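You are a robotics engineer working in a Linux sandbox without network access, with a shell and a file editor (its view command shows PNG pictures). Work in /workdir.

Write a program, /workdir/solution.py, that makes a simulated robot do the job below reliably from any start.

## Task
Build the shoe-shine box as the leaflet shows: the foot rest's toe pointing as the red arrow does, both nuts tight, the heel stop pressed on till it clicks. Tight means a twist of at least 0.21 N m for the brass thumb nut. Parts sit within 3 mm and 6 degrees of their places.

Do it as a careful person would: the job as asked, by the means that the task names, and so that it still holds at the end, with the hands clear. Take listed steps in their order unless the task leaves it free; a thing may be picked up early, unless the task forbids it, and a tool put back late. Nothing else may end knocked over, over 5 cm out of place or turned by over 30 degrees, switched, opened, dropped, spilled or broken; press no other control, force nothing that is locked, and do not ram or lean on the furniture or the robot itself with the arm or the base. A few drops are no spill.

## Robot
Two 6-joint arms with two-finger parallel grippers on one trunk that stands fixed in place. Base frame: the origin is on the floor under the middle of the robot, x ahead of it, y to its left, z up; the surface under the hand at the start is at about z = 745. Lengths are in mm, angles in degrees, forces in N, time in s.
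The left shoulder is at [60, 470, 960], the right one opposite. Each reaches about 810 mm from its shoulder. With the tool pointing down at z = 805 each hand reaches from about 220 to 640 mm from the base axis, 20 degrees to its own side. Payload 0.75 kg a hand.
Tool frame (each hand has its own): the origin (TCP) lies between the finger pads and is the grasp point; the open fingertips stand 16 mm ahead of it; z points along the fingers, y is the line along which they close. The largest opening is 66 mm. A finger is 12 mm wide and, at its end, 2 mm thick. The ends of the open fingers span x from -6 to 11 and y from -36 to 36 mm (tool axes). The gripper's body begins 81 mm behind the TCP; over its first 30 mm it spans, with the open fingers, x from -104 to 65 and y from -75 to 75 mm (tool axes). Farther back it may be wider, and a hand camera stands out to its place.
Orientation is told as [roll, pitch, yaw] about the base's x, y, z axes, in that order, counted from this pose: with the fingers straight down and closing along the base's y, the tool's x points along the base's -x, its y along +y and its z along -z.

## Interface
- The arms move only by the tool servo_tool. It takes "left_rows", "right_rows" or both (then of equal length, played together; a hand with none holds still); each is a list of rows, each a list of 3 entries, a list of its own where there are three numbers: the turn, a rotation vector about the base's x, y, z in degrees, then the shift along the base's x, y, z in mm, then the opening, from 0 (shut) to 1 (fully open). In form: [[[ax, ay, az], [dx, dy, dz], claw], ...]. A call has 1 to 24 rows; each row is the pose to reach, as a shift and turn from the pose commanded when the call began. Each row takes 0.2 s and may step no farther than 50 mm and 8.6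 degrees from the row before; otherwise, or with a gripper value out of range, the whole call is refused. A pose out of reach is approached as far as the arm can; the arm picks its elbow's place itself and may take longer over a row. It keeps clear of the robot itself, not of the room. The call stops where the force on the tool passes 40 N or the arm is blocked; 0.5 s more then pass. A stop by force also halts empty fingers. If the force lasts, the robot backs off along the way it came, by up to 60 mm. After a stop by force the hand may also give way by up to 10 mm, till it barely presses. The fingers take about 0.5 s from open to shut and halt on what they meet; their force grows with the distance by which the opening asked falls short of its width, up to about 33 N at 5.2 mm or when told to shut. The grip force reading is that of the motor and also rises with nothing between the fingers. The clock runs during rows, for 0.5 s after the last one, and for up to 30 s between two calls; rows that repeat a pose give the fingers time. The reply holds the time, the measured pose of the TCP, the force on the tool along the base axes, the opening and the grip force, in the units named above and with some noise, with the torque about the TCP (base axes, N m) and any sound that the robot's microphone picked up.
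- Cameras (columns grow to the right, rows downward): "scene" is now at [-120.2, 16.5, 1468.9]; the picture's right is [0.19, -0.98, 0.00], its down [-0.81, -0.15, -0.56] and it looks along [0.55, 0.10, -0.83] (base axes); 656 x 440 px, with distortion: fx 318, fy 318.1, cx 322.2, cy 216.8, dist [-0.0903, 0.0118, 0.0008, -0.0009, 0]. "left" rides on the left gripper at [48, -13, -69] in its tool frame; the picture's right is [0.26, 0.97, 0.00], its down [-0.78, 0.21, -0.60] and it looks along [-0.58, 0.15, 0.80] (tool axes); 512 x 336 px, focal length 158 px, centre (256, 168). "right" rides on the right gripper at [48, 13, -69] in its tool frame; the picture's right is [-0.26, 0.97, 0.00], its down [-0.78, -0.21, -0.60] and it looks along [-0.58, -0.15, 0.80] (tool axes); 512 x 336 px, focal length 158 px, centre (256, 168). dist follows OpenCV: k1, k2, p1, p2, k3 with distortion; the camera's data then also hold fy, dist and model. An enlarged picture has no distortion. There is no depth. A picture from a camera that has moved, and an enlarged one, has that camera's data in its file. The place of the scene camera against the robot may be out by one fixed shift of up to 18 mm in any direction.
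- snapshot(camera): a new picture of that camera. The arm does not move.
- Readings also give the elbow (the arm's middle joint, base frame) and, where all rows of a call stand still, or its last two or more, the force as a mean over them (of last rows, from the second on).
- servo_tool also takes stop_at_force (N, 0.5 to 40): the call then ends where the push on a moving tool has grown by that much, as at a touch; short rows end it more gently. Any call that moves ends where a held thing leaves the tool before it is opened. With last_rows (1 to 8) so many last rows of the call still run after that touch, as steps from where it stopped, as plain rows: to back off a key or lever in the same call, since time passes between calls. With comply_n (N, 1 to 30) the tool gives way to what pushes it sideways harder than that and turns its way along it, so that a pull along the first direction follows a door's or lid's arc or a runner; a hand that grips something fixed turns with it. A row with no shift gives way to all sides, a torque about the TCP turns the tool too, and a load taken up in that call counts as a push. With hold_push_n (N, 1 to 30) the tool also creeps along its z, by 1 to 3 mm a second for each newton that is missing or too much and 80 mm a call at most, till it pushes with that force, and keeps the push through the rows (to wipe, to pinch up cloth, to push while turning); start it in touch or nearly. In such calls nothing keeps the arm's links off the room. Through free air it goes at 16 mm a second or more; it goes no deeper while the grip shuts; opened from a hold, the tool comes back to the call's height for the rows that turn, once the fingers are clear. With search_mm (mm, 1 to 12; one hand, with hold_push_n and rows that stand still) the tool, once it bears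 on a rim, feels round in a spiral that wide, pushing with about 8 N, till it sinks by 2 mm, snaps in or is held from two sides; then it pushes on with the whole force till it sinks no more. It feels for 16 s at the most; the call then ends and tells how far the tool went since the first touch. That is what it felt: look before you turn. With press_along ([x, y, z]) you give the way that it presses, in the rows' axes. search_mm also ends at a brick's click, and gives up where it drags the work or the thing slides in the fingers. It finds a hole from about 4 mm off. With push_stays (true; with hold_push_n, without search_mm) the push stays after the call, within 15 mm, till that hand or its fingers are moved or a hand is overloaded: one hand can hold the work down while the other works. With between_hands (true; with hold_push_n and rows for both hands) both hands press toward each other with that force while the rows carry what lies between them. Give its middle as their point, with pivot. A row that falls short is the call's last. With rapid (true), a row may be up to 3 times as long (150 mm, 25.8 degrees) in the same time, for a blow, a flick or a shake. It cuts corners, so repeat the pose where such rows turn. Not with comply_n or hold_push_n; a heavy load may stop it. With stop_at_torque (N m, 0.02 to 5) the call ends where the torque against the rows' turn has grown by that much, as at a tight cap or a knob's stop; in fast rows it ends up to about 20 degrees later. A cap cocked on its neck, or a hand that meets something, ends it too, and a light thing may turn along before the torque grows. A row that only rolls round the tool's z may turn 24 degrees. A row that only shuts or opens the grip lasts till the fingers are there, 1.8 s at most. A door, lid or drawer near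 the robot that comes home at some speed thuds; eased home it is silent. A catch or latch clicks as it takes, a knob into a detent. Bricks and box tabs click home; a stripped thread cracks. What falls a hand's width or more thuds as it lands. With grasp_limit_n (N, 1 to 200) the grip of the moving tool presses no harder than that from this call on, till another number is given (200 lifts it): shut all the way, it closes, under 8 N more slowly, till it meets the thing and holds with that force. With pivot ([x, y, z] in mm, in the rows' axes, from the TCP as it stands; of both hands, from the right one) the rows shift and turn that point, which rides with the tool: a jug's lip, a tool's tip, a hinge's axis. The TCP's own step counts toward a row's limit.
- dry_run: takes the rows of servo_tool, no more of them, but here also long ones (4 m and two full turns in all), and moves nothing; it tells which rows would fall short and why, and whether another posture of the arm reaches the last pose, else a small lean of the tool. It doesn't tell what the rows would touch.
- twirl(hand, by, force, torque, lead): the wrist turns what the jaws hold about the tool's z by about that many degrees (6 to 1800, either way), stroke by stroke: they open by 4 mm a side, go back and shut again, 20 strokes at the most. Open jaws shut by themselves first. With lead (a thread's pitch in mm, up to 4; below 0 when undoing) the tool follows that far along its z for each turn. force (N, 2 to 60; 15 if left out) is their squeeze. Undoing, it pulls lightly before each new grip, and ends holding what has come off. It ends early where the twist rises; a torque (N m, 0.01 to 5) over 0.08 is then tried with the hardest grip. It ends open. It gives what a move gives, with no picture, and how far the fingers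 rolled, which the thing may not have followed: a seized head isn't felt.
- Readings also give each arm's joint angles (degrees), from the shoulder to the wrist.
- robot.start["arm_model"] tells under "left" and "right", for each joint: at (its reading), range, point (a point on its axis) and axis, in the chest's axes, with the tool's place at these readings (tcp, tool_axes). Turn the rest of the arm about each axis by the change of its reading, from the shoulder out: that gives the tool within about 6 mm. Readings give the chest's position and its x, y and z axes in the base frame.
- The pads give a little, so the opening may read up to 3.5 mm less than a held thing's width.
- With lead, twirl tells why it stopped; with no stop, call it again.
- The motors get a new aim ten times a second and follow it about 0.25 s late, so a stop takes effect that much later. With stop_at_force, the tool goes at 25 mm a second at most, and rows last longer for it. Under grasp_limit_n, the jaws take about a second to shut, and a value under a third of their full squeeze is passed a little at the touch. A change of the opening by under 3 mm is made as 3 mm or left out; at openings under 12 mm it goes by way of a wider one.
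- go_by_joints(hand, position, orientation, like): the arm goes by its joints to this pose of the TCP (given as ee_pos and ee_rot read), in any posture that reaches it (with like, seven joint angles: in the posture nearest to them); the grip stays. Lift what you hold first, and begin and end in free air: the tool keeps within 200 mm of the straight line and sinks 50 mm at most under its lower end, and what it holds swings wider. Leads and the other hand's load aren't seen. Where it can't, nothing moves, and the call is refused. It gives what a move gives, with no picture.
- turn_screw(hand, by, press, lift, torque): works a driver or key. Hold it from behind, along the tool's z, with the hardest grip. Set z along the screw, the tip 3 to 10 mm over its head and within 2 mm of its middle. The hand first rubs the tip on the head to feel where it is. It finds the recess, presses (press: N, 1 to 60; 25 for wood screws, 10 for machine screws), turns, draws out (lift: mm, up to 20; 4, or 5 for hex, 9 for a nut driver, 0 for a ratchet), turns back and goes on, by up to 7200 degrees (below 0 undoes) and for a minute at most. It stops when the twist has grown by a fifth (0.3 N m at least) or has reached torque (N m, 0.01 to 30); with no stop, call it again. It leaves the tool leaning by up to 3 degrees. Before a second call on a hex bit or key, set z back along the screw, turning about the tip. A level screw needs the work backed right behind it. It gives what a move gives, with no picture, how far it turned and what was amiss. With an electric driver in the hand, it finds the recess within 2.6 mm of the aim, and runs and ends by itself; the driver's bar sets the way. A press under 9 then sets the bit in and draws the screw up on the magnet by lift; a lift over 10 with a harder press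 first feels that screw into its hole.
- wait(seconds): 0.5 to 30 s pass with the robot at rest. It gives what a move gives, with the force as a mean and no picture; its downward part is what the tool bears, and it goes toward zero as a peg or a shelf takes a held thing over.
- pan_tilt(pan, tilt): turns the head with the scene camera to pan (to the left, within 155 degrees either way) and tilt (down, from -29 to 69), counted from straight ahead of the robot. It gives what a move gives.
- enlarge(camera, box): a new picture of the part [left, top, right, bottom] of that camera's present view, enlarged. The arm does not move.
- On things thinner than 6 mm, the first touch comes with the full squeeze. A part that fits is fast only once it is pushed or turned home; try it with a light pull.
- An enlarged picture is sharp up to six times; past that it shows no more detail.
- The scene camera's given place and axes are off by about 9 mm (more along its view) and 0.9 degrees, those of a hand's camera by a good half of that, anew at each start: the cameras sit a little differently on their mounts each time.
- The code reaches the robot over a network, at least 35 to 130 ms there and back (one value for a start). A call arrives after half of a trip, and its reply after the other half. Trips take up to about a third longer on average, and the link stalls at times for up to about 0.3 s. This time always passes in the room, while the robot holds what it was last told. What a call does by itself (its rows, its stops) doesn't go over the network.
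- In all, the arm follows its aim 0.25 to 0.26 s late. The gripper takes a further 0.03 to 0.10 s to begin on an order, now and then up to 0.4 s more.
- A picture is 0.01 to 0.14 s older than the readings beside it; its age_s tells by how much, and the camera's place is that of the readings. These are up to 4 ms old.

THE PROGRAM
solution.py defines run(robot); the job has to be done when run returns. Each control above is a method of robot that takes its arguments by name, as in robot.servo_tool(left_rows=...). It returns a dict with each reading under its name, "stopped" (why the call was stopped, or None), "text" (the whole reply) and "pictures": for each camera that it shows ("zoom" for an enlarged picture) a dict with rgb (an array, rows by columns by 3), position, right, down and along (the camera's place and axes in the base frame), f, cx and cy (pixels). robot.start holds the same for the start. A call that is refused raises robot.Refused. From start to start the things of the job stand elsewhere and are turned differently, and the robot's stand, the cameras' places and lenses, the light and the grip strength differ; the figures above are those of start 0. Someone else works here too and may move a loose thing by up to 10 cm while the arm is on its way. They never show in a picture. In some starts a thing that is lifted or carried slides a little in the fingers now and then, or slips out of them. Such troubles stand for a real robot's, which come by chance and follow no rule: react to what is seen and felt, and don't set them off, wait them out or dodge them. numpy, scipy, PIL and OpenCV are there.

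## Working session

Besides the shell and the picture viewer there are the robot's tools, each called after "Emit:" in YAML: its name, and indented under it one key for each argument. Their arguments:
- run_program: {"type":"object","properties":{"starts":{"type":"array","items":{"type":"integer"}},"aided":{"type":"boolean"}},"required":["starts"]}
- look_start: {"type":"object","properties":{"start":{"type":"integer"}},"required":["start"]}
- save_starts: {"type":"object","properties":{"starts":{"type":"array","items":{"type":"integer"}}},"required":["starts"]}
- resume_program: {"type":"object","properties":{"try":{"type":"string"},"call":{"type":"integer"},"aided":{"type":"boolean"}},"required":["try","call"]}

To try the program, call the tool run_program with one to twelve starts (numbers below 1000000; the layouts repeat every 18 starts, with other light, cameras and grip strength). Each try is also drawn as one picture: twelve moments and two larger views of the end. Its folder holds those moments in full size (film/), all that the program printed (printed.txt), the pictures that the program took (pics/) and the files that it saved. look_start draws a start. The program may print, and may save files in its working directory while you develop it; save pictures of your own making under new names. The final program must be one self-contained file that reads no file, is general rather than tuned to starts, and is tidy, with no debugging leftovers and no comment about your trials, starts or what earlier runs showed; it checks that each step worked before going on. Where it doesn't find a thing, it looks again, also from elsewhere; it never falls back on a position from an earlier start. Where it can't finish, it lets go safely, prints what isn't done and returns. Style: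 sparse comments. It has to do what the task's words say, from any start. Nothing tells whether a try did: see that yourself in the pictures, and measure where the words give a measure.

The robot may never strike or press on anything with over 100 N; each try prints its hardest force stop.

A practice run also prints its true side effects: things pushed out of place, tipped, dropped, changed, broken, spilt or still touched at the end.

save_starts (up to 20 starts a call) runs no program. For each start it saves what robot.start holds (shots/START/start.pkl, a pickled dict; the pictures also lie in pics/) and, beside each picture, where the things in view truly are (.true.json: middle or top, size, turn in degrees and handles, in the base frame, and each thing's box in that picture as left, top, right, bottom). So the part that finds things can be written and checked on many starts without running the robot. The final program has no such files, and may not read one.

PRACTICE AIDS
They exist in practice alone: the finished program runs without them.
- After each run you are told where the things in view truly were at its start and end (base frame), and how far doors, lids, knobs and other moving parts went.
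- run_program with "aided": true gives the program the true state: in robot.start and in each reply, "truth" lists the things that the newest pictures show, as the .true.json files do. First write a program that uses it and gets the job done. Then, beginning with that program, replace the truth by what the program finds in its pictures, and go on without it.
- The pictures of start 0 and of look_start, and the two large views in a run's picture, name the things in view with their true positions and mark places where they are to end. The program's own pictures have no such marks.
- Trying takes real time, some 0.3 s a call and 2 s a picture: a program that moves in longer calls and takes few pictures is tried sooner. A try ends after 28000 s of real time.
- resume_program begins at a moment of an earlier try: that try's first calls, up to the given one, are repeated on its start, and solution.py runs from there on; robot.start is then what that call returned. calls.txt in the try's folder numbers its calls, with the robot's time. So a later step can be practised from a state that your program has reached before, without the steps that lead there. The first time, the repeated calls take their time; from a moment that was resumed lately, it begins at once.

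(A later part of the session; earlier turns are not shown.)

```bash
cd /workdir; cat src/d_find.py; cat x/tail.py
```

```text
# ---------------------------------------------------------------- finding things on the table

LOOKS_LIKE = np.eye(len(TONES), dtype=np.float32)
for _material, _seen_as, _weight in ((PINE, BIRCH, 0.8), (PINE, BRASS, 0.6), (WALNUT, BIRCH, 0.4), (WALNUT, PAPER, 0.25),
                                     (BIRCH, PINE, 0.5), (BIRCH, WALNUT, 0.4), (STEEL, slice(1, None), 0.7), (HOLE, slice(1, None), 0.7)):
    LOOKS_LIKE[_material, _seen_as] = _weight


def family(thing, things):
    return [thing] + [t for t in things if t is not thing and thing in t.chain()]


def rest_on(kind, R, x, y, ground=TABLE_Z):
    """The pose with this turn whose middle is over (x, y) and whose lowest point is on the ground."""
    model = MODELS[kind]
    centre = R @ model.centre
    return pose((x - centre[0], y - centre[1], ground - (model.corners @ R[2]).min()), R)


def loose(thing, shift, turn, lift=0.2, tilt=0.1):
    """Covariance, in the thing's own axes, of a pose that is mostly free along the table."""
    R, c = thing.world[:3, :3].T, thing.model.centre
    J = np.block([[R, np.cross(np.eye(3), c) @ R], [np.zeros((3, 3)), R]])
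    return J @ np.diag(spread((shift, shift, lift), (tilt, tilt, turn)) ** 2) @ J.T


def leeway(thing):
    """How far a resting thing may be off in height and tilt: a leaning one more."""
    return (3, 6) if abs(wrap(acos(thing.world[2, 2]), np.pi / 2)) > 4 * DEG else (0.2, 0.1)


def colour_share(view, thing, things):
    """How well the colours suit the thing where it should show, and how much of it shows."""
    corners = view.pixels(apply(thing.world, thing.model.corners))
    uv = np.random.default_rng(0).uniform(corners.min(0), corners.max(0), (400, 2))
    depth, material, _ = view.trace(uv, [thing], False)
    own = material != CLOTH
    shown = own & view.holds(uv) & (view.trace(uv, [t for t in things if t is not thing])[0] > depth)
    if shown.sum() < 5:
        return 0.0, 0.0
    odds = materials(view, view.colours(uv[shown][None]))[0]
    return (odds * LOOKS_LIKE[material[shown]]).sum(1).mean(), shown.sum() / own.sum()


class Survey:
    """A view laid flat on the table's plane, searched by colour and outline."""

    CELL, LOW, HIGH = 2.5, np.array([150, -760]), np.array([1100, 860])

    def __init__(self, view, table=None):
        self.view, self.eye = view, view.frame.world[:3, 3]
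        x, y = np.meshgrid(*[np.arange(a, b, self.CELL) for a, b in zip(self.LOW, self.HIGH)], indexing="ij")
        p = apply(inv(view.frame.world), np.stack([x, y, np.full_like(x, TABLE_Z)], -1))
        uv = view.project(p)
        self.seen = view.holds(uv) & (p[..., 2] > 20)
        self.odds = np.zeros((*x.shape, len(TONES)), np.float32)
        self.odds[self.seen] = materials(view, view.colours(uv)[self.seen])
        self.table = self.outline_of(CLOTH, 3) if table is None else table
        self.seen &= ~self.cover(view.blockers)

    def outline_of(self, material, size, within=1):
        mask = cv2.morphologyEx(((self.odds[..., material] > 0.7) * within).astype(np.uint8), cv2.MORPH_OPEN, np.ones((size, size)))
        contour = max(cv2.findContours(mask, cv2.RETR_EXTERNAL, cv2.CHAIN_APPROX_SIMPLE)[0], key=cv2.contourArea)
        return (cv2.convexHull(contour)[:, 0, ::-1] * self.CELL + self.LOW).astype(np.float32)

    def cells(self, points):
        scale = (self.eye[2] - TABLE_Z) / np.maximum(self.eye[2] - points[..., 2:], 10)
        return (self.eye[:2] + (points[..., :2] - self.eye[:2]) * scale - self.LOW) / self.CELL

    def above(self, cell, z):
        return self.eye[:2] + (cell * self.CELL + self.LOW - self.eye[:2]) * (self.eye[2] - z) / (self.eye[2] - TABLE_Z)

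    def fill(self, outlines):
        mask = np.zeros(self.seen.shape, np.uint8)
        for cells in outlines:
            cv2.fillConvexPoly(mask, cv2.convexHull(np.clip(cells[:, ::-1], -9e3, 9e3).round().astype(np.int32)), 1)
        return mask > 0

    def cover(self, things):
        return self.fill(self.cells(apply(t.world, p)) for t in things for p in t.model.solids)

    def leaflet(self):
        inside = cv2.erode(self.fill([(self.table - self.LOW) / self.CELL]).astype(np.uint8), np.ones((21, 21)))
        inside = inside * (cv2.blur(self.odds[..., CLOTH], (5, 5)) < 0.03)
        hull = self.outline_of(PAPER, 2, inside)
        sides = np.roll(hull, -1, 0) - hull
        k = np.argmax(abs(sides[:, 1]) * (hull[:, 0] < hull[:, 0].min() + 90))
        yaw = wrap(np.arctan2(-sides[k, 0], sides[k, 1]), np.pi)
        local = (hull - hull[k]) @ rot_z(yaw)[:2, :2]
        front = local[local[:, 0] < 25, 1]
        return flat(*hull[k], TABLE_Z, yaw) @ flat(0, (front.min() + front.max()) / 2)

    def candidates(self, thing, things, count):
        """The likeliest (turn, cell) of the thing among what the other things leave unexplained."""
        kin = family(thing, things)
        others = [t for t in things if t not in kin]
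        own = thing.model.material[0]
        evidence = self.odds @ LOOKS_LIKE[[t.model.material[0] for t in kin]].max(0)
        evidence *= 1 - 0.4 * self.cover([t for t in others if t.kind == "leaflet"])
        evidence = np.where(self.cover([t for t in others if t.kind in ("rack", "floor")]),
                            self.odds[..., own] * (1, 0.3)[own in (PINE, BIRCH)], evidence)
        hidden = self.cover([t for t in others if t.kind not in ("rack", "floor", "leaflet")]) | ~self.seen
        inner, outer = (cv2.blur(np.where(hidden, fill, evidence), (2, 2)) for fill in (0.3, 0.1))
        stride = 1 + (thing.model.radius > 40) + (thing.model.radius > 140)
        seeds = cv2.blur(outer, (5, 5)) * self.fill([(self.table - self.LOW) / self.CELL])
        seeds = np.argwhere(seeds[::stride, ::stride] > 0.25) * stride
        shape = np.vstack([apply(inv(thing.world) @ t.world, t.model.body) for t in kin]) - thing.model.centre
        tiles, found = seeds // 40, []
        for tile in np.unique(tiles, axis=0):
            cells = seeds[(tiles == tile).all(1)]
            for rest in RESTS.get(thing.kind, [np.eye(3)]):
                upright, body = rest[2, 2] > 0.99, shape @ rest.T
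                height = TABLE_Z - body[:, 2].min()
                centre = np.r_[self.above(cells.mean(0), height), height]
                period = np.pi * {"post": 0.5, "rack": 2}.get(upright and thing.kind, 1)
                steps = 1 if upright and thing.kind in ROUND else int(period * norm(body[:, :2], axis=1).max() / (4 + 2 * stride)) + 2
                for yaw in np.arange(steps) * period / steps:
                    at = cells[:, None] + self.template(self.cells(centre + body @ rot_z(yaw).T) - cells.mean(0), 1 + stride / 2)
                    at = np.ravel_multi_index((at[..., 0], at[..., 1]), inner.shape, mode="clip")
                    score = inner.take(at[:, :64]).mean(1) - 0.7 * outer.take(at[:, 64:]).mean(1)
                    found += [(score[k] + 0.04 * upright, rot_z(yaw) @ rest, cells[k]) for k in np.argsort(-score)[:2]]
        chosen = []
        for score, R, cell in sorted(found, key=lambda f: -f[0]):
            if score < 0.2 or len(chosen) == count:
                break
            near = [S for S, c in chosen if norm(cell - c) * self.CELL < 12 + 0.1 * thing.model.radius]
            if not any(abs(R[2, 2] - S[2, 2]) < 0.5 and (thing.kind in ROUND + ("post",) or np.trace(R @ S.T) > 2.5) for S in near):
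                chosen.append((R, cell))
        return chosen

    @staticmethod
    def template(cells, margin):
        """64 cells inside an outline and 32 just outside."""
        hull = cv2.convexHull(cells.astype(np.float32))[:, 0]
        hull = np.vstack([hull, hull[:1]])
        arc = np.r_[0, np.cumsum(norm(np.diff(hull, axis=0), axis=1))]
        ring = np.stack([np.interp(np.arange(32) * arc[-1] / 32, arc, c) for c in hull.T], 1)
        out = unit((np.roll(ring, -1, 0) - np.roll(ring, 1, 0))[:, ::-1] * [1, -1]) * margin
        return np.vstack([ring - out, 0.6 * ring + 0.4 * ring.mean(0), ring + 1.2 * out]).round().astype(int)

    def poses(self, thing, things, count):
        others = [t for t in things if thing not in t.chain()]
        for R, cell in self.candidates(thing, things, count):
            height = rest_on(thing.kind, R, 0, 0)[2, 3] + R[2] @ thing.model.centre
            for rise in (0, 6, 18, 21):
                x, y = self.above(cell, height + rise)
                if abs(ground_at(x, y, others) - TABLE_Z - rise) < 2 or rise == 0 and ground_at(x, y, others) < TABLE_Z + 7:
                    for turn in HALF_TURNS[:1 + (thing.kind in ("foot rest", "floor") or R[2, 2] < 0.9)]:
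                        yield rest_on(thing.kind, turn[:3, :3] @ R, x, y, TABLE_Z + rise)


def judge(thing, things, views, reach=None):
    """Fits the thing, with what it carries, to the views and tells from 0 to 1 how well it fits."""
    kin = family(thing, things)
    others = [t for t in things if t not in kin]
    tilt = acos(thing.world[2, 2])
    leaning = leeway(thing)[0] > 1
    free = loose(thing, 5, 5 if thing.model.radius > 70 else 14, *leeway(thing))
    edges, _ = fit([(v, t) for v in views for t in kin], {thing: free}, others + kin, reach, (4,))
    colours, shown = np.array([colour_share(e.view, e.thing, others + kin) for e in edges]).T
    if shown.max() < 0.1 or any(gap(thing.model, thing.world, t.model, t.world, 0) < -4.5 for t in others):
        return 0.0
    score = np.average(np.sqrt([e.share() for e in edges] * colours), weights=shown)
    return score * shown.max() ** 0.25 * (0.85 if leaning else 0.92 if tilt > 0.5 else 1)


def arrow_end(floor, views):
    spots = [apply(floor.world @ M, (47, -86.2, 18)) for M in HALF_TURNS]
    return np.argmax(sum(materials(v, v.colours(v.pixels(spots)[None]))[0, :, RED] * v.holds(v.pixels(spots)) for v in views))


def locate(lost, things, surveys):
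    """Finds the lost things among the known ones, the surest first; returns those that stay lost."""
    views, lost = [s.view for s in surveys], list(lost)
    for least in (0.66, 0.5, 0.4):
        known = [t for t in things if not set(lost) & set(t.chain())]
        options = []
        for thing in {t.kind: t for t in lost}.values():
            present, before = known + family(thing, things), thing.local
            count = 2 + 2 * sum(t.kind == thing.kind for t in lost) * (1 + (thing.kind in RESTS)) - (thing.model.radius > 150)
            for survey in surveys:
                for M in list(survey.poses(thing, present, count)):
                    thing.local = M
                    score = judge(thing, present, views, int(11 * survey.view.f / (survey.eye[2] - TABLE_Z)))
                    if score > least:
                        options.append((score + 0.0005 * thing.model.radius, thing.kind, thing.local, surveys[0].cover([thing])))
            thing.local = before
        taken = np.zeros_like(surveys[0].seen)
        for _, kind, M, mask in sorted(options, key=lambda o: -o[0]):
            thing = next((t for t in lost if t.kind == kind), None)
            if thing and (mask & taken).sum() < 0.4 * mask.sum():
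                thing.local, taken = M, taken | mask
                lost.remove(thing)
                if kind == "floor":
                    thing.local = M @ HALF_TURNS[arrow_end(thing, views)]
        if not lost:
            break
    return lost


def ground_at(x, y, things):
    """The height of the table, or of the floor or rack, under a point."""
    tops = [TABLE_Z]
    for thing in things:
        if thing.kind in ("rack", "floor"):
            eye = apply(inv(thing.world), (x, y, TABLE_Z + 30))
            tops.append(TABLE_Z + 30 - thing.model.cast(eye, -UP[None])[0][0])
    return max(tops)


# ======== DEV TAIL
import os, pickle, time, traceback, sys
np.set_printoptions(precision=2, suppress=True, linewidth=200)
DUMP = True
_U6 = np.array([1, 1, 1, DEG, DEG, DEG])
_S = {'n': 0, 'img': 0, 'depth': 0, 'shop': None, 'quiet': 0, 't': 0}
def log(*a):
    with open('log.txt', 'a') as f: print('%4d' % _S['n'], ' ' * _S['depth'], *a, file=f)
def p6(M): return '[%s]' % ' '.join('%.1f' % v for v in untwist(M) / _U6)
def pf(M): return '(%.1f %.1f %.1f y%.1f t%.1f)' % (*M[:3, 3], yaw_of(M) / DEG, acos(abs(M[2, 2])) / DEG)
class _Robot:
    def __init__(s, r): s.r, s.start, s.Refused = r, r.start, r.Refused
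    def __getattr__(s, k):
        f = getattr(s.r, k)
        def g(*a, **kw):
            _S['n'] += 1
            rep = f(*a, **kw)
            with open('replies.txt', 'a') as o: print(_S['n'], k, {x: y for x, y in kw.items() if 'rows' not in x}, rep.get('text'), file=o)
            if rep.get('stopped'): log('STOPPED', k, rep['stopped'])
            for line in (rep.get('text') or '').split('\n'):
                if any(w in line.lower() for w in ('sound', 'heard', 'click', 'thud')): log('SOUND', line[:150])
            _S['t'] = rep.get('time', _S['t'])
            return rep
        return g
def _draw(v, es):
    o = (255 * (np.clip(v.rgb[:, :, ::-1], 0, 255) / 255) ** .7).astype('u1').copy()
    for e in es:
        if e.view is v and e.count:
            for u, k in zip(e.uv, (e.weight * np.exp(-.5 * (e.offset / 1.3) ** 2)).max(1)):
                cv2.circle(o, tuple(np.round(u * 16).astype(int)), 6, (0, 255, 0) if k > .3 else (0, 0, 255), -1, cv2.LINE_8, 4)
    return o
_fit = fit
def fit(pairs, free, things=(), reach=None, rounds=(6, 4)):
    before = {f: f.local for f in free}
    if DUMP and not _S['quiet'] and len(free) > 1:
        os.makedirs('dump', exist_ok=True); _P(open('dump/%03d.pkl' % (_S['img'] + 1), 'wb')).dump((pairs, free, list(things), reach))
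    es, cov = _fit(pairs, free, things, reach, rounds)
    if not _S['quiet']:
        _S['img'] += 1; os.makedirs('ov', exist_ok=True)
        views = list(dict.fromkeys(v for v, _ in pairs))
        for k, v in enumerate(views): cv2.imwrite('ov/%03d_%d.jpg' % (_S['img'], k), _draw(v, es), [1, 88])
        sh = {}
        for e in es: sh.setdefault(e.thing, []).append(e)
        log('fit#%d' % _S['img'], ' '.join('%s:%.2f/%d' % ((t.kind or 'x')[:4], sum(e.support() for e in x) / max(sum(e.count for e in x), 1), sum(e.count for e in x)) for t, x in list(sh.items()) if sum(e.count for e in x) > 30),
            '|', ' '.join('%s%s' % ((f.kind or 'T')[:4], p6(inv(before[f]) @ f.local)) for f in list(free)[:3]))
    return es, cov
def _hush(f):
    def g(*a, **k):
        _S['quiet'] += 1
        try: return f(*a, **k)
        finally: _S['quiet'] -= 1
    return g
locate = _hush(locate)
def _short(x):
    if isinstance(x, Arm): return x.name[0].upper()
    if isinstance(x, Frame): return '%s%s' % (x.kind, pf(x.world))
    if isinstance(x, Grasp): return 'g' + pf(x.pose)
    if isinstance(x, Step): return x.kind
    if isinstance(x, np.ndarray) and x.shape == (4, 4): return pf(x)
    if isinstance(x, (bool, np.bool_, str, int, type(None))): return str(x)
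    if isinstance(x, float): return '%.2f' % x
    return '.'
def _wrap(cls, name):
    f = getattr(cls, name)
    def g(self, *a, **k):
        log(name, *map(_short, a), 't%.0f c%.0f' % (_S['t'], time.process_time())); _S['depth'] += 1
        try:
            r = f(self, *a, **k)
            if isinstance(r, (bool, np.bool_, float)): log('->', _short(r))
            return r
        finally: _S['depth'] -= 1
    setattr(cls, name, g)
for _n in 'calibrate_mounts first_survey calibrate_joints inspect approach pick put insert verify carry bring_floor let_go thread_in tighten press_heel recover search resurvey stage rake'.split():
    if hasattr(Shop, _n): _wrap(Shop, _n)
_straight = Rig.straight
def _straight2(self, arm, M, *a, **k):
    _straight(self, arm, M, *a, **k)
    W = arm.tool.world; P = np.eye(4) if arm.held is None else arm.held.local
    log('  mv', 'miss', (W @ P)[:3, 3] - (M @ P)[:3, 3], rotvec(W[:3, :3] @ M[:3, :3].T) / DEG, 'F', arm.force, 'w', arm.width)
Rig.straight = _straight2
_send = Rig.send
def _send2(self, aims, **k):
    d = {a.name: dict(n=_S['n'] + 1, aim0=a.aim.copy(), r0=a.reading.copy(), track=np.array(t), slack=a.slack.copy(), play=a.play.copy(), off=a.offsets.copy(), held=a.held and a.held.kind, opening=a.opening, k=k) for a, t in aims.items()}
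    try: _send(self, aims, **k)
    finally:
        for a in aims: d[a.name].update(r1=a.reading.copy(), F=a.force, w=a.width)
        with open('moves.pkl', 'ab') as f: pickle.dump(d, f)
Rig.send = _send2
_align = Shop.align
def _align2(self, arm, goal, *a, **k):
    r = _align(self, arm, goal, *a, **k); log('  off', p6(inv(goal) @ inv(self.floor.world) @ arm.held.world)); return r
Shop.align = _align2
_verify = Shop.verify
def _verify2(self, arm, thing, M, *a):
    r = _verify(self, arm, thing, M, *a); log('  PLACED', thing.kind, p6(inv(self.floor.world @ M) @ thing.world)); return r
Shop.verify = _verify2
class _P(pickle.Pickler):
    def persistent_id(s, o):
        if isinstance(o, Model): return ('m', ([k for k, m in {**MODELS, 'BODY': BODY, 'LINK': LINK}.items() if m is o] or [round(2 * o.solids[1][:, 1].min())])[0])
        if isinstance(o, np.ndarray) and o.ndim == 3 and o.size > 1e5: return ('i', cv2.imencode('.jpg', o.round().astype('u1'), [1, 98, cv2.IMWRITE_JPEG_SAMPLING_FACTOR, cv2.IMWRITE_JPEG_SAMPLING_FACTOR_444])[1].tobytes())
        if isinstance(o, _Robot): return ('r', 0)
        if isinstance(o, type) and globals().get(o.__name__) is o and o.__name__ in ('View', 'Frame', 'Arm', 'Shop', 'Grasp', 'Step', 'Move'): return ('c', o.__name__)
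    def reducer_override(s, o):
        if type(o) in (View, Frame, Arm, Shop): return object.__new__, (type(o),), o.__dict__
        if type(o) in (Grasp, Step, Move): return type(o), tuple(o)
        return NotImplemented
def load_state(path, robot=None):
    u = pickle.Unpickler(open(path, 'rb'))
    class U(pickle.Unpickler):
        def persistent_load(s, i): return cv2.imdecode(np.frombuffer(i[1], 'u1'), 1).astype('f4') if i[0] == 'i' else ({**MODELS, 'BODY': BODY, 'LINK': LINK}.get(i[1]) or blind_fingers(i[1])) if i[0] == 'm' else robot if i[0] == 'r' else globals()[i[1]]
    return U(open(path, 'rb')).load()
def _checkpoint(self, extra=None):
    os.makedirs('ck', exist_ok=True); rep = self.reply; self.reply = {k: v for k, v in rep.items() if k != 'pictures'}
    _P(open('ck/%d.pkl' % _S['n'], 'wb')).dump((self, _S['n'], extra or _S.get('extra'))); self.reply = rep; log('CK')
Shop.checkpoint = _checkpoint
def run(robot):
    r = _Robot(robot); _S['t'] = 0
    try:
        if RESUME:
            shop, _S['n'], extra = load_state(RESUME, r)
            if 'left_ee_pos' in robot.start: shop.take(robot.start)
            _S['shop'] = shop
            if 'experiment' in globals(): return experiment(shop, extra)
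        else: shop = _S['shop'] = Shop(r)
        shop.build()
    except Exception as e:
        log(traceback.format_exc()); print('EXC', repr(e))
    log('END t%.0f c%.0f' % (_S['t'], time.process_time()))
```

```bash
cd /workdir; cat src/e_arm.py
```

```text
# ---------------------------------------------------------------- the arms

UPPER, BEND, FOREARM, WRIST = np.hypot(59.5, 300), np.arctan2(59.5, 300), 300.0, 199.75
JOINT_LOW, JOINT_HIGH = np.array([[-110, -80, 13, -105, 8, -165], [110, 69.3, 170, 105, 124, 165]]) * DEG
TIP = np.array([4.0, 0.0, 16.0])
BODY = Model(box((-38, 15), 150, (-105, -72), ROBOT), box((-40, 42), 84, (-200, -62), ROBOT), box((33, 67), 66, (-105, -58), ROBOT),
             box((-104, -35), 60, (-135, -81), ROBOT), box(100, 110, (-250, -150), ROBOT), step=6.0)
LINK = Model(box(90, 100, (-45, 320), ROBOT), step=12.0)
BASE_PLATE = Frame(np.eye(4), model=Model(box((-200, 183), 1200, (700, 838), ROBOT), step=20.0))
EYE = np.eye(4)
HAND_SIZE = np.array([512, 336])
TREMOR, BEATS = np.array([0.22, 0.3, 0.35, 0.3, 0.3, 0.3]) * DEG, np.array([4, 2, 2, 5, 6, 7])


class Setback(Exception):
    """A step that failed in a way that a fresh look may mend."""


@functools.lru_cache(None)
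def blind_fingers(width):
    return fingers(width, ROBOT)


class Arm:
    """Joint angles are the readings plus calibrated offsets; `bias` is what the last look found left over at the tool."""

    def __init__(self, name):
        self.name, self.side = name, 1 if name == "left" else -1
        self.shoulder = np.array([60.0, 470 * self.side, 960])
        along = unit(np.array([-0.578, 0.1535 * self.side, 0.8015]))
        down = unit(np.cross(along, [0.2565 * self.side, 0.9665, 0]))
        self.mount = pose((47.84, -12.63 * self.side, -69.04), np.c_[np.cross(down, along), down, along])
        self.offsets, self.bias, self.tool, self.held, self.cloth = np.zeros(6), EYE, Frame(EYE), None, None
        self.opening, self.held_width, self.aim, self.slack = 66.0, 0.0, np.zeros(6), np.zeros(6)
        # Per joint: what the gravity model leaves over and a factor on the friction band, with their covariance.
        self.play = np.c_[np.zeros(6), np.ones(6)]
        self.play_cov = np.tile(np.diag([0.15 * DEG, 0.25]) ** 2, (6, 1, 1))

    def chain(self, q):
        R0 = rot_z(q[0])
        R1, R2 = R0 @ rot_y(q[1] + BEND), R0 @ rot_y(q[1] + q[2])
        elbow = self.shoulder + UPPER * R1[:, 2]
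        R = R2 @ rot_z(q[3]) @ rot_y(q[4]) @ rot_z(q[5])
        return pose(self.shoulder, R1), pose(elbow, R2), pose(elbow + FOREARM * R2[:, 2] + WRIST * R[:, 2], R)

    def fk(self, q):
        return self.chain(q)[2]

    def jacobian(self, q):
        """In the tool's axes."""
        upper, fore, M = self.chain(q)
        wrist = M[:3, 3] - WRIST * M[:3, 2]
        axes = np.array([UP, upper[:3, 1], upper[:3, 1], fore[:3, 2], fore[:3, :3] @ rot_z(q[3])[:, 1], M[:3, 2]])
        lever = M[:3, 3] - np.array([self.shoulder, self.shoulder, fore[:3, 3], wrist, wrist, wrist])
        return np.vstack([M[:3, :3].T @ np.cross(axes, lever).T, M[:3, :3].T @ axes.T])

    def ik(self, M, draw_in=False):
        """Joint angles for a pose, or None; with draw_in, a pose too far out is pulled toward the shoulder."""
        w = M[:3, 3] - WRIST * M[:3, 2] - self.shoulder
        r, most = np.hypot(w[0], w[1]), UPPER + FOREARM - (4.0 if draw_in else 0.3)
        if r * r + w[2] ** 2 > most ** 2:
            if not draw_in or abs(w[2]) > most:
                return None
            r = np.sqrt(most ** 2 - w[2] ** 2)
        bend = acos((r * r + w[2] ** 2 - UPPER ** 2 - FOREARM ** 2) / (2 * UPPER * FOREARM))
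        q0 = np.arctan2(w[1], w[0])
        q1 = np.arctan2(r, w[2]) - np.arctan2(FOREARM * np.sin(bend), UPPER + FOREARM * np.cos(bend)) - BEND
        R = (rot_z(q0) @ rot_y(q1 + bend + BEND)).T @ M[:3, :3]
        q = np.array([q0, q1, bend + BEND, np.arctan2(R[1, 2], R[0, 2]), acos(R[2, 2]), np.arctan2(R[2, 1], -R[2, 0])])
        return q if (q - self.offsets > JOINT_LOW).all() and (q - self.offsets < JOINT_HIGH).all() else None

    def sag(self, q):
        """How far gravity draws each joint from its aim."""
        upper, fore, M = self.chain(q)
        out = np.array([np.cos(q[0]), np.sin(q[0]), 0])
        a, b, c = upper[:3, 2] @ out, fore[:3, 2] @ out, M[:3, 2] @ out
        elbow = 3.75 * b + 0.74 * c
        return np.array([0, 0.15 * (6.15 * a + elbow), 0.2 * elbow, 0, 0, 0]) * DEG

    def read(self, reply):
        name = self.name
        q = np.delete(reply[name + "_joint angles"], 2) * DEG * ([-1, 1, 1, -1, 1, -1] if self.side > 0 else 1)
        M = pose(reply[name + "_ee_pos"], Rotation.from_euler("xyz", reply[name + "_ee_rot"], degrees=True).as_matrix() @ DOWN)
        scale = 1 / spread(0.03, 0.03)
        J = np.vstack([self.jacobian(q) * scale[:, None], np.eye(6) / (0.03 * DEG)])
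        self.reading = q + np.linalg.lstsq(J, np.r_[untwist(inv(self.fk(q)) @ M) * scale, np.zeros(6)], rcond=None)[0]
        self.width, self.force = reply[name + "_grip_width"], np.array(reply[name + "_wrist_force"])
        self.tool.local = self.fk(self.q) @ self.bias

    @property
    def q(self):
        return self.reading + self.offsets

    def band(self, q):
        """The half width of each joint's friction band; the shoulder's grows with its load."""
        return np.array([0.24, 0.2, 0.42, 0.16, 0.14, 0.28]) * DEG + [0, 0.5 * abs(self.sag(q)[1]), 0, 0, 0, 0]

    def aim_for(self, q, slack):
        return q - self.offsets - self.sag(q) - self.play[:, 0] + self.play[:, 1] * self.band(q) * slack

    def aims(self, path):
        """Aims that take the joints along a path, each one leading its joint by the friction band."""
        aims, before = [], self.q
        for q in path:
            self.slack = np.clip(self.slack + (q - before) / (0.025 * DEG), -1, 1)
            aims.append(self.aim_for(q, self.slack))
            before = q
        return aims

    def learn(self, start):
        """Updates the friction model after a move through free air."""
        miss, band = self.aim_for(self.q, self.slack) - self.aim, self.band(self.q)
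        for j, travel in enumerate(self.reading - start):
            P = self.play_cov[j]
            P += np.diag([min(0.1 * abs(travel), 0.06 * DEG), 0.02]) ** 2
            if travel * self.slack[j] > 0.5 * DEG and abs(miss[j]) < 1.2 * DEG:
                h = np.array([1, -self.slack[j] * band[j]])
                gain = P @ h / (h @ P @ h + (0.15 * DEG + 0.1 * band[j] + 0.01 * abs(travel)) ** 2)
                self.play[j] += gain * miss[j]
                P -= np.outer(gain, h @ P)
        self.play[:, 1] = np.clip(self.play[:, 1], 0.4, 2)

    def shape(self, q, width):
        upper, fore, M = self.chain(q)
        return [(blind_fingers(round(width)), M), (BODY, M), (LINK, fore), (LINK, upper)]

    def clearance(self, q, width, things, load=None, enough=30.0):
        """Least gap between the arm, with a (model, pose in the tool) load, and the things or the table."""
        shape = self.shape(q, width)[:3]
        shape += [(load[0], shape[0][1] @ load[1])] if load else []
        least = enough
        for k, (model, M) in enumerate(shape):
            extra = (0, 4, 10, 0)[k]
            low = (model.corners @ M[2, :3]).min() + M[2, 3]
            least = min(least, low - TABLE_Z - extra)
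            for thing in things + [BASE_PLATE]:
                W = thing.world
                if least > -3 and low - extra - least < W[2, 3] + (thing.model.body @ W[2, :3]).max() + 130 * (thing.kind == "floor"):
                    least = min(least, gap(model, M, thing.model, W, max(least, 0) + extra) - extra)
        return least

    def strain(self, q):
        """How much a posture costs in precision."""
        tilt = acos(-self.fk(q)[2, 2]) / DEG
        near_limit = np.maximum(1 - np.minimum(q - JOINT_LOW, JOINT_HIGH - q) / (np.array([1, 5, 28, 25, 18, 12]) * DEG), 0)
        return (tilt / 45) ** 2 + 3 * (near_limit ** 2).sum() + 0.05 * abs(q[5])

    def line(self, A, B, step=12.0):
        """Joint path of a straight move, with a short first row to take up the slack; None if out of reach."""
        length = max(norm(B[:3, 3] - A[:3, 3]), 250 * norm(rotvec(B[:3, :3] @ A[:3, :3].T)))
        n = int(length / step) + 1
        shares = ([0.7 / length] if length / n > 2.5 else []) + [(k + 1) / n for k in range(n)]
        path = [self.ik(blend(A, B, s) @ inv(self.bias)) for s in shares]
        return None if any(q is None for q in path) else path

    def sweep(self, a, b, step=36.0):
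        """Joint path of a move that is straight in the joints."""
        poses = [self.fk(a + (b - a) * k / 4) for k in range(5)]
        length = 4 * max(max(norm(B[:3, 3] - A[:3, 3]), 330 * norm(rotvec(B[:3, :3] @ A[:3, :3].T))) for A, B in zip(poses, poses[1:]))
        n = int(length / step) + 1
        return [a + (b - a) * (k + 1) / n for k in range(n)]

    def rise(self, q, things, load, least):
        """Postures above this one, 20 mm apart, as far up as they are free."""
        path, M = [q], self.fk(q)
        while len(path) < 17:
            q = self.ik(raised(M, 20 * len(path)), True)
            if q is None or self.clearance(q, self.opening, things, load, 12) < least:
                return
            path.append(q)
            yield q

    def route(self, goal, things):
        """A free joint path to the goal: up, across and down, as low as it can be."""
        load = self.held and (self.held.model, self.held.local)
        ends = [self.clearance(q, self.opening, things, load, 19) - 1 for q in (self.q, goal)]
        across = self.sweep(self.q, goal, 15)
        if len(across) < 9 and all(self.clearance(q, self.opening, things, load, 19) > min(ends) for q in across):
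            return self.sweep(self.q, goal)
        up, down = ([q] + list(self.rise(q, things, load, min(end, 6))) for q, end in zip((self.q, goal), ends))
        free = [[k for k, q in enumerate(side) if self.clearance(q, self.opening, things, load, 19) > 18] for side in (up, down)]
        for i, j in sorted(itertools.product(*[ks[::2] + ks[-1:] for ks in free]), key=lambda ij: sum(ij) + max(ij)):
            across = self.sweep(up[i], down[j], 18)
            if all(self.clearance(q, self.opening, things, load, 19) > 18 for q in across[len(across) // 2::-1] + across[len(across) // 2:]):
                return up[1:i + 1] + up[i:i + 1] * (i > 0) + self.sweep(up[i], down[j]) + down[j::-1] * (j > 0)
        return None


class Rig:
    """The robot: both arms and the three cameras."""

    def __init__(self, robot):
        self.robot, self.arms = robot, [Arm("left"), Arm("right")]
        self.head, self.lens, self.cloth = Frame(EYE), None, None
        self.take(robot.start)

    def take(self, reply):
        self.reply = reply
        for arm in self.arms:
            arm.read(reply)

    def other(self, arm):
        return self.arms[arm is self.arms[0]]

    def send(self, aims, **options):
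        """Plays joint aims, the same number for each arm given."""
        tracks = {arm: [arm.aim] + list(track) for arm, track in aims.items()}
        pieces = [1] + [max(len(arm.sweep(t[k], t[k + 1], 45)) for arm, t in tracks.items()) for k in range(len(next(iter(aims.values()))))]
        tracks = {arm: [t[k - 1] + (t[k] - t[k - 1]) * (i + 1) / pieces[k] for k in range(1, len(t)) for i in range(pieces[k])]
                  for arm, t in tracks.items()}
        for k in range(0, sum(pieces) - 1, 24):
            rows = {}
            for arm, track in tracks.items():
                A = arm.fk(arm.aim)
                rows[arm.name + "_rows"] = [[(rotvec(B[:3, :3] @ A[:3, :3].T) / DEG).tolist(), (B[:3, 3] - A[:3, 3]).tolist(), arm.opening / 66]
                                            for B in map(arm.fk, track[k:k + 24])]
                arm.aim = track[k:k + 24][-1]
            self.take(self.robot.servo_tool(**rows, **options))
            if self.reply["stopped"]:
                for arm in tracks:
                    arm.aim, arm.slack = arm.reading.copy(), np.zeros(6)
                raise Setback("the %s arm was stopped: %s" % (" and ".join(a.name for a in tracks), self.reply["stopped"]))

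    def follow(self, arm, path, free=True, **options):
        if path is None:
            raise Setback("the %s arm has no free way" % arm.name)
        start = arm.reading
        self.send({arm: arm.aims(path)}, **options)
        if free:
            arm.learn(start)

    def straight(self, arm, M, step=12.0, free=True):
        self.follow(arm, arm.line(arm.tool.world, M, step), free)

    def settle(self, arm, M, points=(TIP,), within=1.5, tries=2):
        """Corrects until these points of the tool are where the pose M puts them."""
        for _ in range(tries):
            if norm(apply(M, points) - apply(arm.tool.world, points), axis=1).max() < within:
                break
            self.straight(arm, M)

    def shake(self, arm, poses, size=1.0):
        """Goes through the poses with trembling joints, which frees them of friction and lets a part find its hole."""
        aims, k = [], np.arange(len(poses))
        sizes = np.minimum(np.minimum(k + 1, 2) / 2, k[::-1] / 5)
        for M, n, share in zip(poses, k, sizes):
            q = arm.ik(M @ inv(arm.bias), True)
            if q is None:
                raise Setback("the %s arm doesn't reach" % arm.name)
            aims.append(arm.aim_for(q, 0) + share * (arm.band(q) * arm.play[:, 1] + size * TREMOR) * (1 - 2 * (2 * n // BEATS % 2)) * [1, 1, -1, -1, 1, -1])
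        arm.slack = np.zeros(6)
        self.send({arm: aims})

    def relax(self, arm):
        arm.slack = np.zeros(6)
        self.send({arm: [arm.aim_for(arm.q, arm.slack)]})

    def grip(self, arm, width, **options):
        arm.opening = float(np.clip(width, 0, 66))
        self.send({arm: [arm.aim] * 2}, **options)

    def reset(self, arm, q):
        """Goes by the joints, after which the commanded pose is known again."""
        arm.aim, arm.slack = arm.aim_for(q, 0), np.zeros(6)
        M = arm.fk(arm.aim)
        like = np.insert(arm.aim * ([-1, 1, 1, -1, 1, -1] if arm.side > 0 else 1), 2, 0) / DEG
        self.take(self.robot.go_by_joints(hand=arm.name, position=M[:3, 3].tolist(), like=like.tolist(),
                                          orientation=Rotation.from_matrix(M[:3, :3] @ DOWN).as_euler("xyz", degrees=True).tolist()))

    def enlarge(self, camera, uv, size, zoom=6):
        low, high = uv.min(0), uv.max(0)
        half = size / 2 * np.clip(((high - low) / size).max(), 1 / zoom, 1)
        centre = np.clip((low + high) / 2, half, size - half)
        reply = self.robot.enlarge(camera=camera, box=[int(round(v)) for v in np.r_[centre - half, centre + half]])
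        return reply["pictures"]["zoom"]

    def scene_picture(self, points):
        lens = self.lens
        p = apply(inv(self.head.world), points)
        xy = p[:, :2] / p[:, 2:]
        r2 = (xy * xy).sum(1, keepdims=True)
        uv = lens["f"] * xy * (1 + lens["dist"][0] * r2 + lens["dist"][1] * r2 * r2) + [lens["cx"], lens["cy"]]
        return self.enlarge("scene", uv, np.array(lens["rgb"].shape[1::-1]))

    def scene_view(self, picture, frame=None):
        blockers = [Frame(M, model=model) for arm in self.arms for model, M in arm.shape(arm.q, arm.width)]
        return View(picture, frame or self.head, self.cloth, blockers)

    def hand_view(self, arm, points):
        """An enlarged picture that holds the points; it is valid until the arm moves."""
        camera = Frame(arm.mount, arm.tool)
        p = apply(inv(camera.world), points)
        uv = np.clip(HAND_SIZE / 2 + 157.8 * p[:, :2] / np.maximum(p[:, 2:], 10), 0, HAND_SIZE)
        other = self.other(arm)
        blockers = [Frame(EYE, arm.tool, blind_fingers(round(arm.width)))] + [Frame(M, model=m) for m, M in other.shape(other.q, other.width)]
        return View(self.enlarge(arm.name, uv, HAND_SIZE), camera, arm.cloth, blockers)
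```

```bash
cd /workdir; cat src/f_plan.py
```

```text
# ---------------------------------------------------------------- planning

Grasp = namedtuple("Grasp", "pose width cost fine")
Step = namedtuple("Step", "kind poses gates aside")
Move = namedtuple("Move", "cost arm grasp target")
PAD = np.array([4.0, 0.0, 12.0])
HOVER, SPARE = 9.0, 13.0


def grasps_at(point, azimuth, width, tilts, cost=0.0, fine=True):
    """Tool poses in a part's frame that close along a level line; only `fine` ones are used to fit the part."""
    for tilt, roll in itertools.product(tilts, (0, np.pi)):
        R = rot_z(azimuth * DEG) @ rot_y(tilt * DEG) @ DOWN @ rot_z(roll)
        yield Grasp(pose(point - R @ PAD, R), width, cost, fine)


@functools.lru_cache(None)
def grasps(kind):
    some, many, around = range(-36, 37, 6), [*range(-110, 111, 10), -55, 55], range(0, 180, 15)
    sets = {
        "post": [((0, 0, z), a, 28, many, c) for z, c in ((78, 0), (86, 0.3), (58, 0.5)) for a in (0, 90)]
        + [((0, 0, 107), a, 8, (-62, -57, -52, -45, 45, 52, 57, 62), 1.5, False) for a in range(0, 180, 10)]
        + [((0, 0, z), a + off, 28 + 0.38 * abs(off), (-110, -90, -70, 70, 90, 110), 1 + abs(off) / 12, False)
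           for z in (40, 58, 78) for a in (0, 90) for off in (-22, -12, 12, 22)]
        + [((0, 0, z), a, 28, (-120, -105, -90, -75, -60, 60, 75, 90, 105, 120), 0.8, False) for z in (28, 42) for a in (0, 90)],
        "side wall": [((x * s, 0, 41), 0, 6, some, c) for x, c in ((11, 0), (35, 1.5)) for s in SIGNS],
        "end wall": [((x * s, 0, z), 0, 6, some, (x / 36) ** 2 + (z - 69) / 10) for x in (16, 22, 28, 34) for z in (69, 75) for s in SIGNS],
        "divider": [((x, 0, 42), 0, 6, some, abs(x) / 25) for x in (-25, 0, 25)],
        "rail": [((0, y, 8.5), 90, 28, some, abs(y) / 30, abs(y) < 30) for y in (-68, -45, -20, 0, 20, 45, 68)],
        "bridge": [((x, 0, 8.5), 0, 40, some, abs(x) / 25, abs(x) < 30) for x in (-75, -18, 0, 18, 75)],
        "foot rest": [((x, 0, 8), 0, 51 + 0.126 * (x + 20), some, abs(x - 5) / 25, abs(x) < 30) for x in (-40, -15, 5, 25)],
        "nut": [((0, 0, 10), a, 29, (0,)) for a in around] + [((0, 0, 10), a, 29, (-35, -25, -15, 15, 25, 35), 0, False) for a in around],
        "pillar": [((0, 0, 28), a, 28, range(-48, 49, 12)) for a in around],
        "heel stop": [((0, 0, 10), a, w, tilts, (a == 0) / 3, tilts is not some) for a, w in ((90, 17.8), (0, 37.6)) for tilts in ((0,), some)]}
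    model = MODELS[kind]
    return [g for s in sets[kind] for g in grasps_at(*s)
            if gap(BODY, g.pose, model, EYE, 9) > 8 and gap(blind_fingers(round(g.width + SPARE)), g.pose, model, EYE, 3) > 2]


def steps():
    """The leaflet's steps, in the floor's frame; `gates` are the heights at which a part meets its mates."""
    def step(kind, x, y, z, yaw, gates, turns, aside=(0, 0)):
        return Step(kind, [flat(x, y, z, yaw) @ turn for turn in turns], gates, np.r_[aside, 0.0])
    any_turn = [flat(0, 0, 0, a * DEG) for a in range(0, 360, 30)]
    return [[step("post", 112 * a, 66 * b, 4, k * np.pi / 2, [14], [EYE]) for k, (a, b) in enumerate(CORNERS)],
            [step("side wall", 0, 73.5 * s, 18, 0, [84], HALF_TURNS) for s in SIGNS],
            [step("end wall", 119.5 * s, 0, 18, np.pi / 2, [84], HALF_TURNS, (11 * s, 0)) for s in SIGNS],
            [step("divider", 0, 0, 18, np.pi / 2, [55, 18], HALF_TURNS)],
            [step("rail", 112 * s, 0, 102, 0, [41, 12], HALF_TURNS) for s in SIGNS],
            [step("bridge", 0, 0, 116, 0, [27], HALF_TURNS)],
            [step("nut", 112 * s, 0, 130, 0, [13], any_turn) for s in SIGNS],
            [step("pillar", 45 * s, 0, 130, 0, [11], any_turn) for s in SIGNS],
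            [step("foot rest", 0, 0, 164, 0, [11], [EYE])],
            [step("heel stop", -77, 0, 177, 0, [9], HALF_TURNS)]]


def backed(M, distance):
    """The tool drawn upward within the plane of its fingers."""
    return pose(distance * unit(UP - M[2, 1] * M[:3, 1])) @ M


def effort(arm, M, rise):
    """Strain of working at a tool pose and `rise` above it."""
    if M[2, 2] < -0.25:
        low = arm.ik(M)
        high = None if low is None else arm.ik(raised(M, rise))
        if high is not None:
            return max(arm.strain(low), arm.strain(high))
    return np.inf


def roomy(arm, M, grasp, things, least=2.0):
    """Whether the opened hand can come to this grasp and leave it."""
    postures = (arm.ik(backed(M, d), d > 0) for d in (0, 14, 30, 50))
    return all(q is not None and arm.clearance(q, min(grasp.width + SPARE, 66), things, None, least + 1) > least for q in postures)


def picks(arms, thing, source):
    rise = 20 if "wall" in thing.kind or thing.kind == "divider" else 8
    moves = [Move(g.cost + 0.6 * effort(arm, source @ g.pose, rise), arm, g, source) for arm in arms for g in grasps(thing.kind)]
    return sorted((m for m in moves if m.cost < np.inf), key=lambda m: m.cost)


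def fittings(moves, floor, open_steps):
    """Each pick carried on to each open place."""
    out = [Move(m.cost + 1.5 * effort(m.arm, floor @ M @ m.grasp.pose, step.gates[0] + HOVER), m.arm, m.grasp, (step, M))
           for m in moves if m.grasp.fine for step in open_steps for M in step.poses]
    return sorted((m for m in out if m.cost < np.inf), key=lambda m: m.cost)


def direct_move(arms, thing, floor, open_steps, things):
    others = [t for t in things if t is not thing]
    verdicts = {}
    for m in fittings(picks(arms, thing, thing.world), floor, open_steps):
        key = m.arm, id(m.grasp)
        if key not in verdicts:
            verdicts[key] = roomy(m.arm, thing.world @ m.grasp.pose, m.grasp, others)
        if verdicts[key] and roomy(m.arm, floor @ m.target[1] @ m.grasp.pose, m.grasp, others, 1.0):
            return m
    return None


def free_spots(things, table, keep_off):
    """Spots on the bare table, and the room around each."""
    taken = np.vstack([apply(t.world, t.model.cloud) for t in things] + [apply(M, MODELS["floor"].cloud) for M in keep_off])
    spots = np.array([p for p in itertools.product(range(250, 700, 25), range(-550, 680, 25)) if cv2.pointPolygonTest(table, p, True) > 50])
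    for M, model in [(t.world, t.model) for t in things] + [(M, MODELS["floor"]) for M in keep_off]:
        spots = spots[model.distance(apply(inv(M), np.c_[spots, np.full(len(spots), TABLE_Z + 3)])) > 0]
    room = cKDTree(taken[:, :2]).query(spots)[0]
    return spots[room > 34], room[room > 34]


def staged_move(arms, thing, floor, open_steps, things, table, keep_off=()):
    """A move to a free spot on the table from which the part is fitted more easily."""
    others, kind, source = [t for t in things if t is not thing], thing.kind, thing.world
    upright = source[2, 2] > 0.9
    first = list(itertools.islice((m for m in picks(arms, thing, source) if roomy(m.arm, source @ m.grasp.pose, m.grasp, others)),
                                  16 if upright else 50))
    ends = fittings([Move(g.cost, arm, g, None) for arm in arms for g in grasps(kind)], floor, open_steps)
    second = list({id(m.grasp): m for m in ends[::-1] if m.arm is ends[0].arm}.values())
    second = sorted(second, key=lambda m: m.cost)[:26 if upright else 70]
    if not first or not second:
        return None
    second += [Move(second[0].cost + 1.5 + g.cost, second[0].arm, g, None) for g in grasps(kind) if not g.fine and kind != "post"][::2]
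    spots, room = free_spots(others, table, keep_off)
    giver, taker = (norm(spots - moves[0].arm.shoulder[:2], axis=1) for moves in (first, second))
    away, roominess = norm(spots - source[:2, 3], axis=1), np.minimum(room, 60 + thing.model.radius / 2)
    ranks = [abs(taker - 450) / 4 + away / 10, abs(giver - 590) / 2 + away / 20, np.maximum(np.maximum(giver, taker), 550) / 2 + away / 4]
    chosen, options = [], []
    for n, rank in enumerate(ranks):
        for k in np.argsort(rank - roominess):
            if len(chosen) < 6 * (n + 1) and all(norm(spots[k] - spots[j]) > 30 for j in chosen):
                chosen.append(k)
    rests = [np.eye(3)] + [levelled(source[:3, :3])] * (not upright)
    for k, rest, yaw in itertools.product(chosen, rests, range(0, 360, 15 if kind not in ROUND else 45)):
        M = rest_on(kind, rot_z(yaw * DEG) @ rest, *spots[k])
        if all(gap(thing.model, M, model, W, 19) > 18 for model, W in [(t.model, t.world) for t in others] + [(MODELS["floor"], F) for F in keep_off]):
            puts = sorted((m.cost + 0.6 * effort(m.arm, M @ m.grasp.pose, 8), i) for i, m in enumerate(first))[:2]
            if puts[0][0] < np.inf:
                takes = sorted((m.cost + 0.6 * effort(m.arm, M @ m.grasp.pose, 8), i) for i, m in enumerate(second))[:3]
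                crowding = (max(90 - room[k], 0) / 60) ** 2 + away[k] / 1000
                options += [(a + b + crowding, M, first[i], second[j]) for (a, i), (b, j) in itertools.product(puts, takes) if a + b < np.inf]
    for cost, M, a, b in sorted(options, key=lambda o: o[0]):
        if all(roomy(m.arm, M @ m.grasp.pose, m.grasp, others) for m in (a, b)):
            return Move(cost, a.arm, a.grasp, M)
    return None


def levelled(R):
    """The nearest turn with one of its axes plumb."""
    k = np.argmax(abs(R[2]))
    axis = R[:, k] * np.sign(R[2, k])
    return rotmat(unit(np.cross(axis, UP)) * acos(axis[2])) @ R


def rod_grasp(arm, floor, end, tilt, swing, roll):
    p = apply(floor, (112 * end, 0, 118))
    R = rot_z(np.arctan2(*(p - arm.shoulder)[1::-1]) + swing * DEG) @ rot_y(-tilt * DEG) @ DOWN @ rot_z(roll * DEG)
    return pose(p - R @ PAD, R)


def rod_holds(arms, poses, ends):
    """A hold on its rod for each arm that lasts through these poses of the floor."""
    ranked = []
    for arm, end in zip(arms, ends):
        holds = [(end, *h) for h in itertools.product(range(0, 60, 6), (0, -25, 25, -70, 70), (0, 180))]
        costs = [max(effort(arm, rod_grasp(arm, M, *h), 15) for M in (poses[0], poses[len(poses) // 2], poses[-1])) for h in holds]
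        ranked.append(sorted((c, h) for c, h in zip(costs, holds) if c < 4.5)[:12])
    for (_, left), (_, right) in sorted(itertools.product(*ranked), key=lambda pair: pair[0][0] + pair[1][0]):
        postures = [[arm.ik(rod_grasp(arm, M, *h)) for arm, h in zip(arms, (left, right))] for M in poses]
        if all(q is not None for qs in postures for q in qs) and all(
                gap(*a, *b, 21) > 20 for qs in postures[::2] for a in arms[0].shape(qs[0], 66)[:3] for b in arms[1].shape(qs[1], 66)[:3]):
            return (left, right), postures
    return None


def floor_move(arms, worker, floor, things):
    """How to carry the floor by its rods to where the worker reaches it well: legs of (poses, holds), and what is in the way."""
    fixed = [t for t in things if t.kind in ("rack", "leaflet")]
    parts = [t for t in things if t.parent is None and t is not floor and t not in fixed]
    model, start = floor.model, floor.world
    before = {t: gap(model, start, t.model, t.world, 15) for t in fixed + parts}

    def touched(poses, among):
        return [t for t in among if before[t] < 2 and t in parts
                or any(gap(model, M, t.model, t.world, 15) < min(14, before[t] - 1.5) for M in poses)]

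    sites = []
    for x, y, turn, way in itertools.product(range(302, 440, 12), range(0, 190, 10), (0, -8, 8, -16, 16), SIGNS):
        M = flat(x, y * worker.side, TABLE_Z, (90 * way + turn) * DEG)
        swing = abs(wrap(yaw_of(M) - yaw_of(start)))
        far = max(norm(apply(M, (112 * s, 0, 0))[:2] - worker.shoulder[:2]) for s in SIGNS)
        if apply(M, model.body)[:, 0].min() > 204 and swing < 115 * DEG and far < 590:
            sites.append(((max(far - 525, 0) / 25) ** 2 + x / 50 + y / 150 + (turn / 12) ** 2 + swing, M))
    sites = itertools.islice(((c, M) for c, M in sorted(sites, key=lambda s: s[0])
                              if all(gap(model, M, t.model, t.world, 16) > 15 for t in fixed)), 12)
    ways = []
    for cost, M in sites:
        for dx, dy, share in [(0, 0, 0.5)] + list(itertools.product((-50, 0), (-120, -60, 0), (0, 0.5, 1))):
            via = pose((start[:3, 3] + M[:3, 3]) / 2 + (dx, dy, 0), blend(start, M, share)[:3, :3])
            poses = [blend(A, B, k / 8) for A, B in ((start, via), (via, M)) for k in range(1, 9)]
            if min(apply(P, model.body)[:, 0].min() for P in poses) > 196 and not touched(poses, fixed):
                in_way = touched(poses[1::2], parts)
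                ways.append((cost + len(in_way) + np.hypot(dx, dy) / 200 + abs(share - 0.5) / 2, [start] + poses))
                if not in_way or len(ways) % 4 == 0:
                    break
    for _, poses in sorted(ways, key=lambda w: w[0]):
        ends = [np.sign(poses[-1][1, 0]) * arm.side for arm in arms]
        for cuts in ((0, 16), (0, 8, 16), (0, 3, 9, 16)):
            legs = [(poses[a:b + 1], rod_holds(arms, poses[a:b + 1], ends)) for a, b in zip(cuts, cuts[1:])]
            if all(holds for _, holds in legs):
                brushed = [t for t in parts if any(arm.clearance(q, 40, [t], None, 13) < 12
                                                   for _, holds in legs for qs in holds[1][::2] for arm, q in zip(arms, qs))]
                return [(leg, holds[0]) for leg, holds in legs], list(dict.fromkeys(touched(poses, parts) + brushed))
    return None
```

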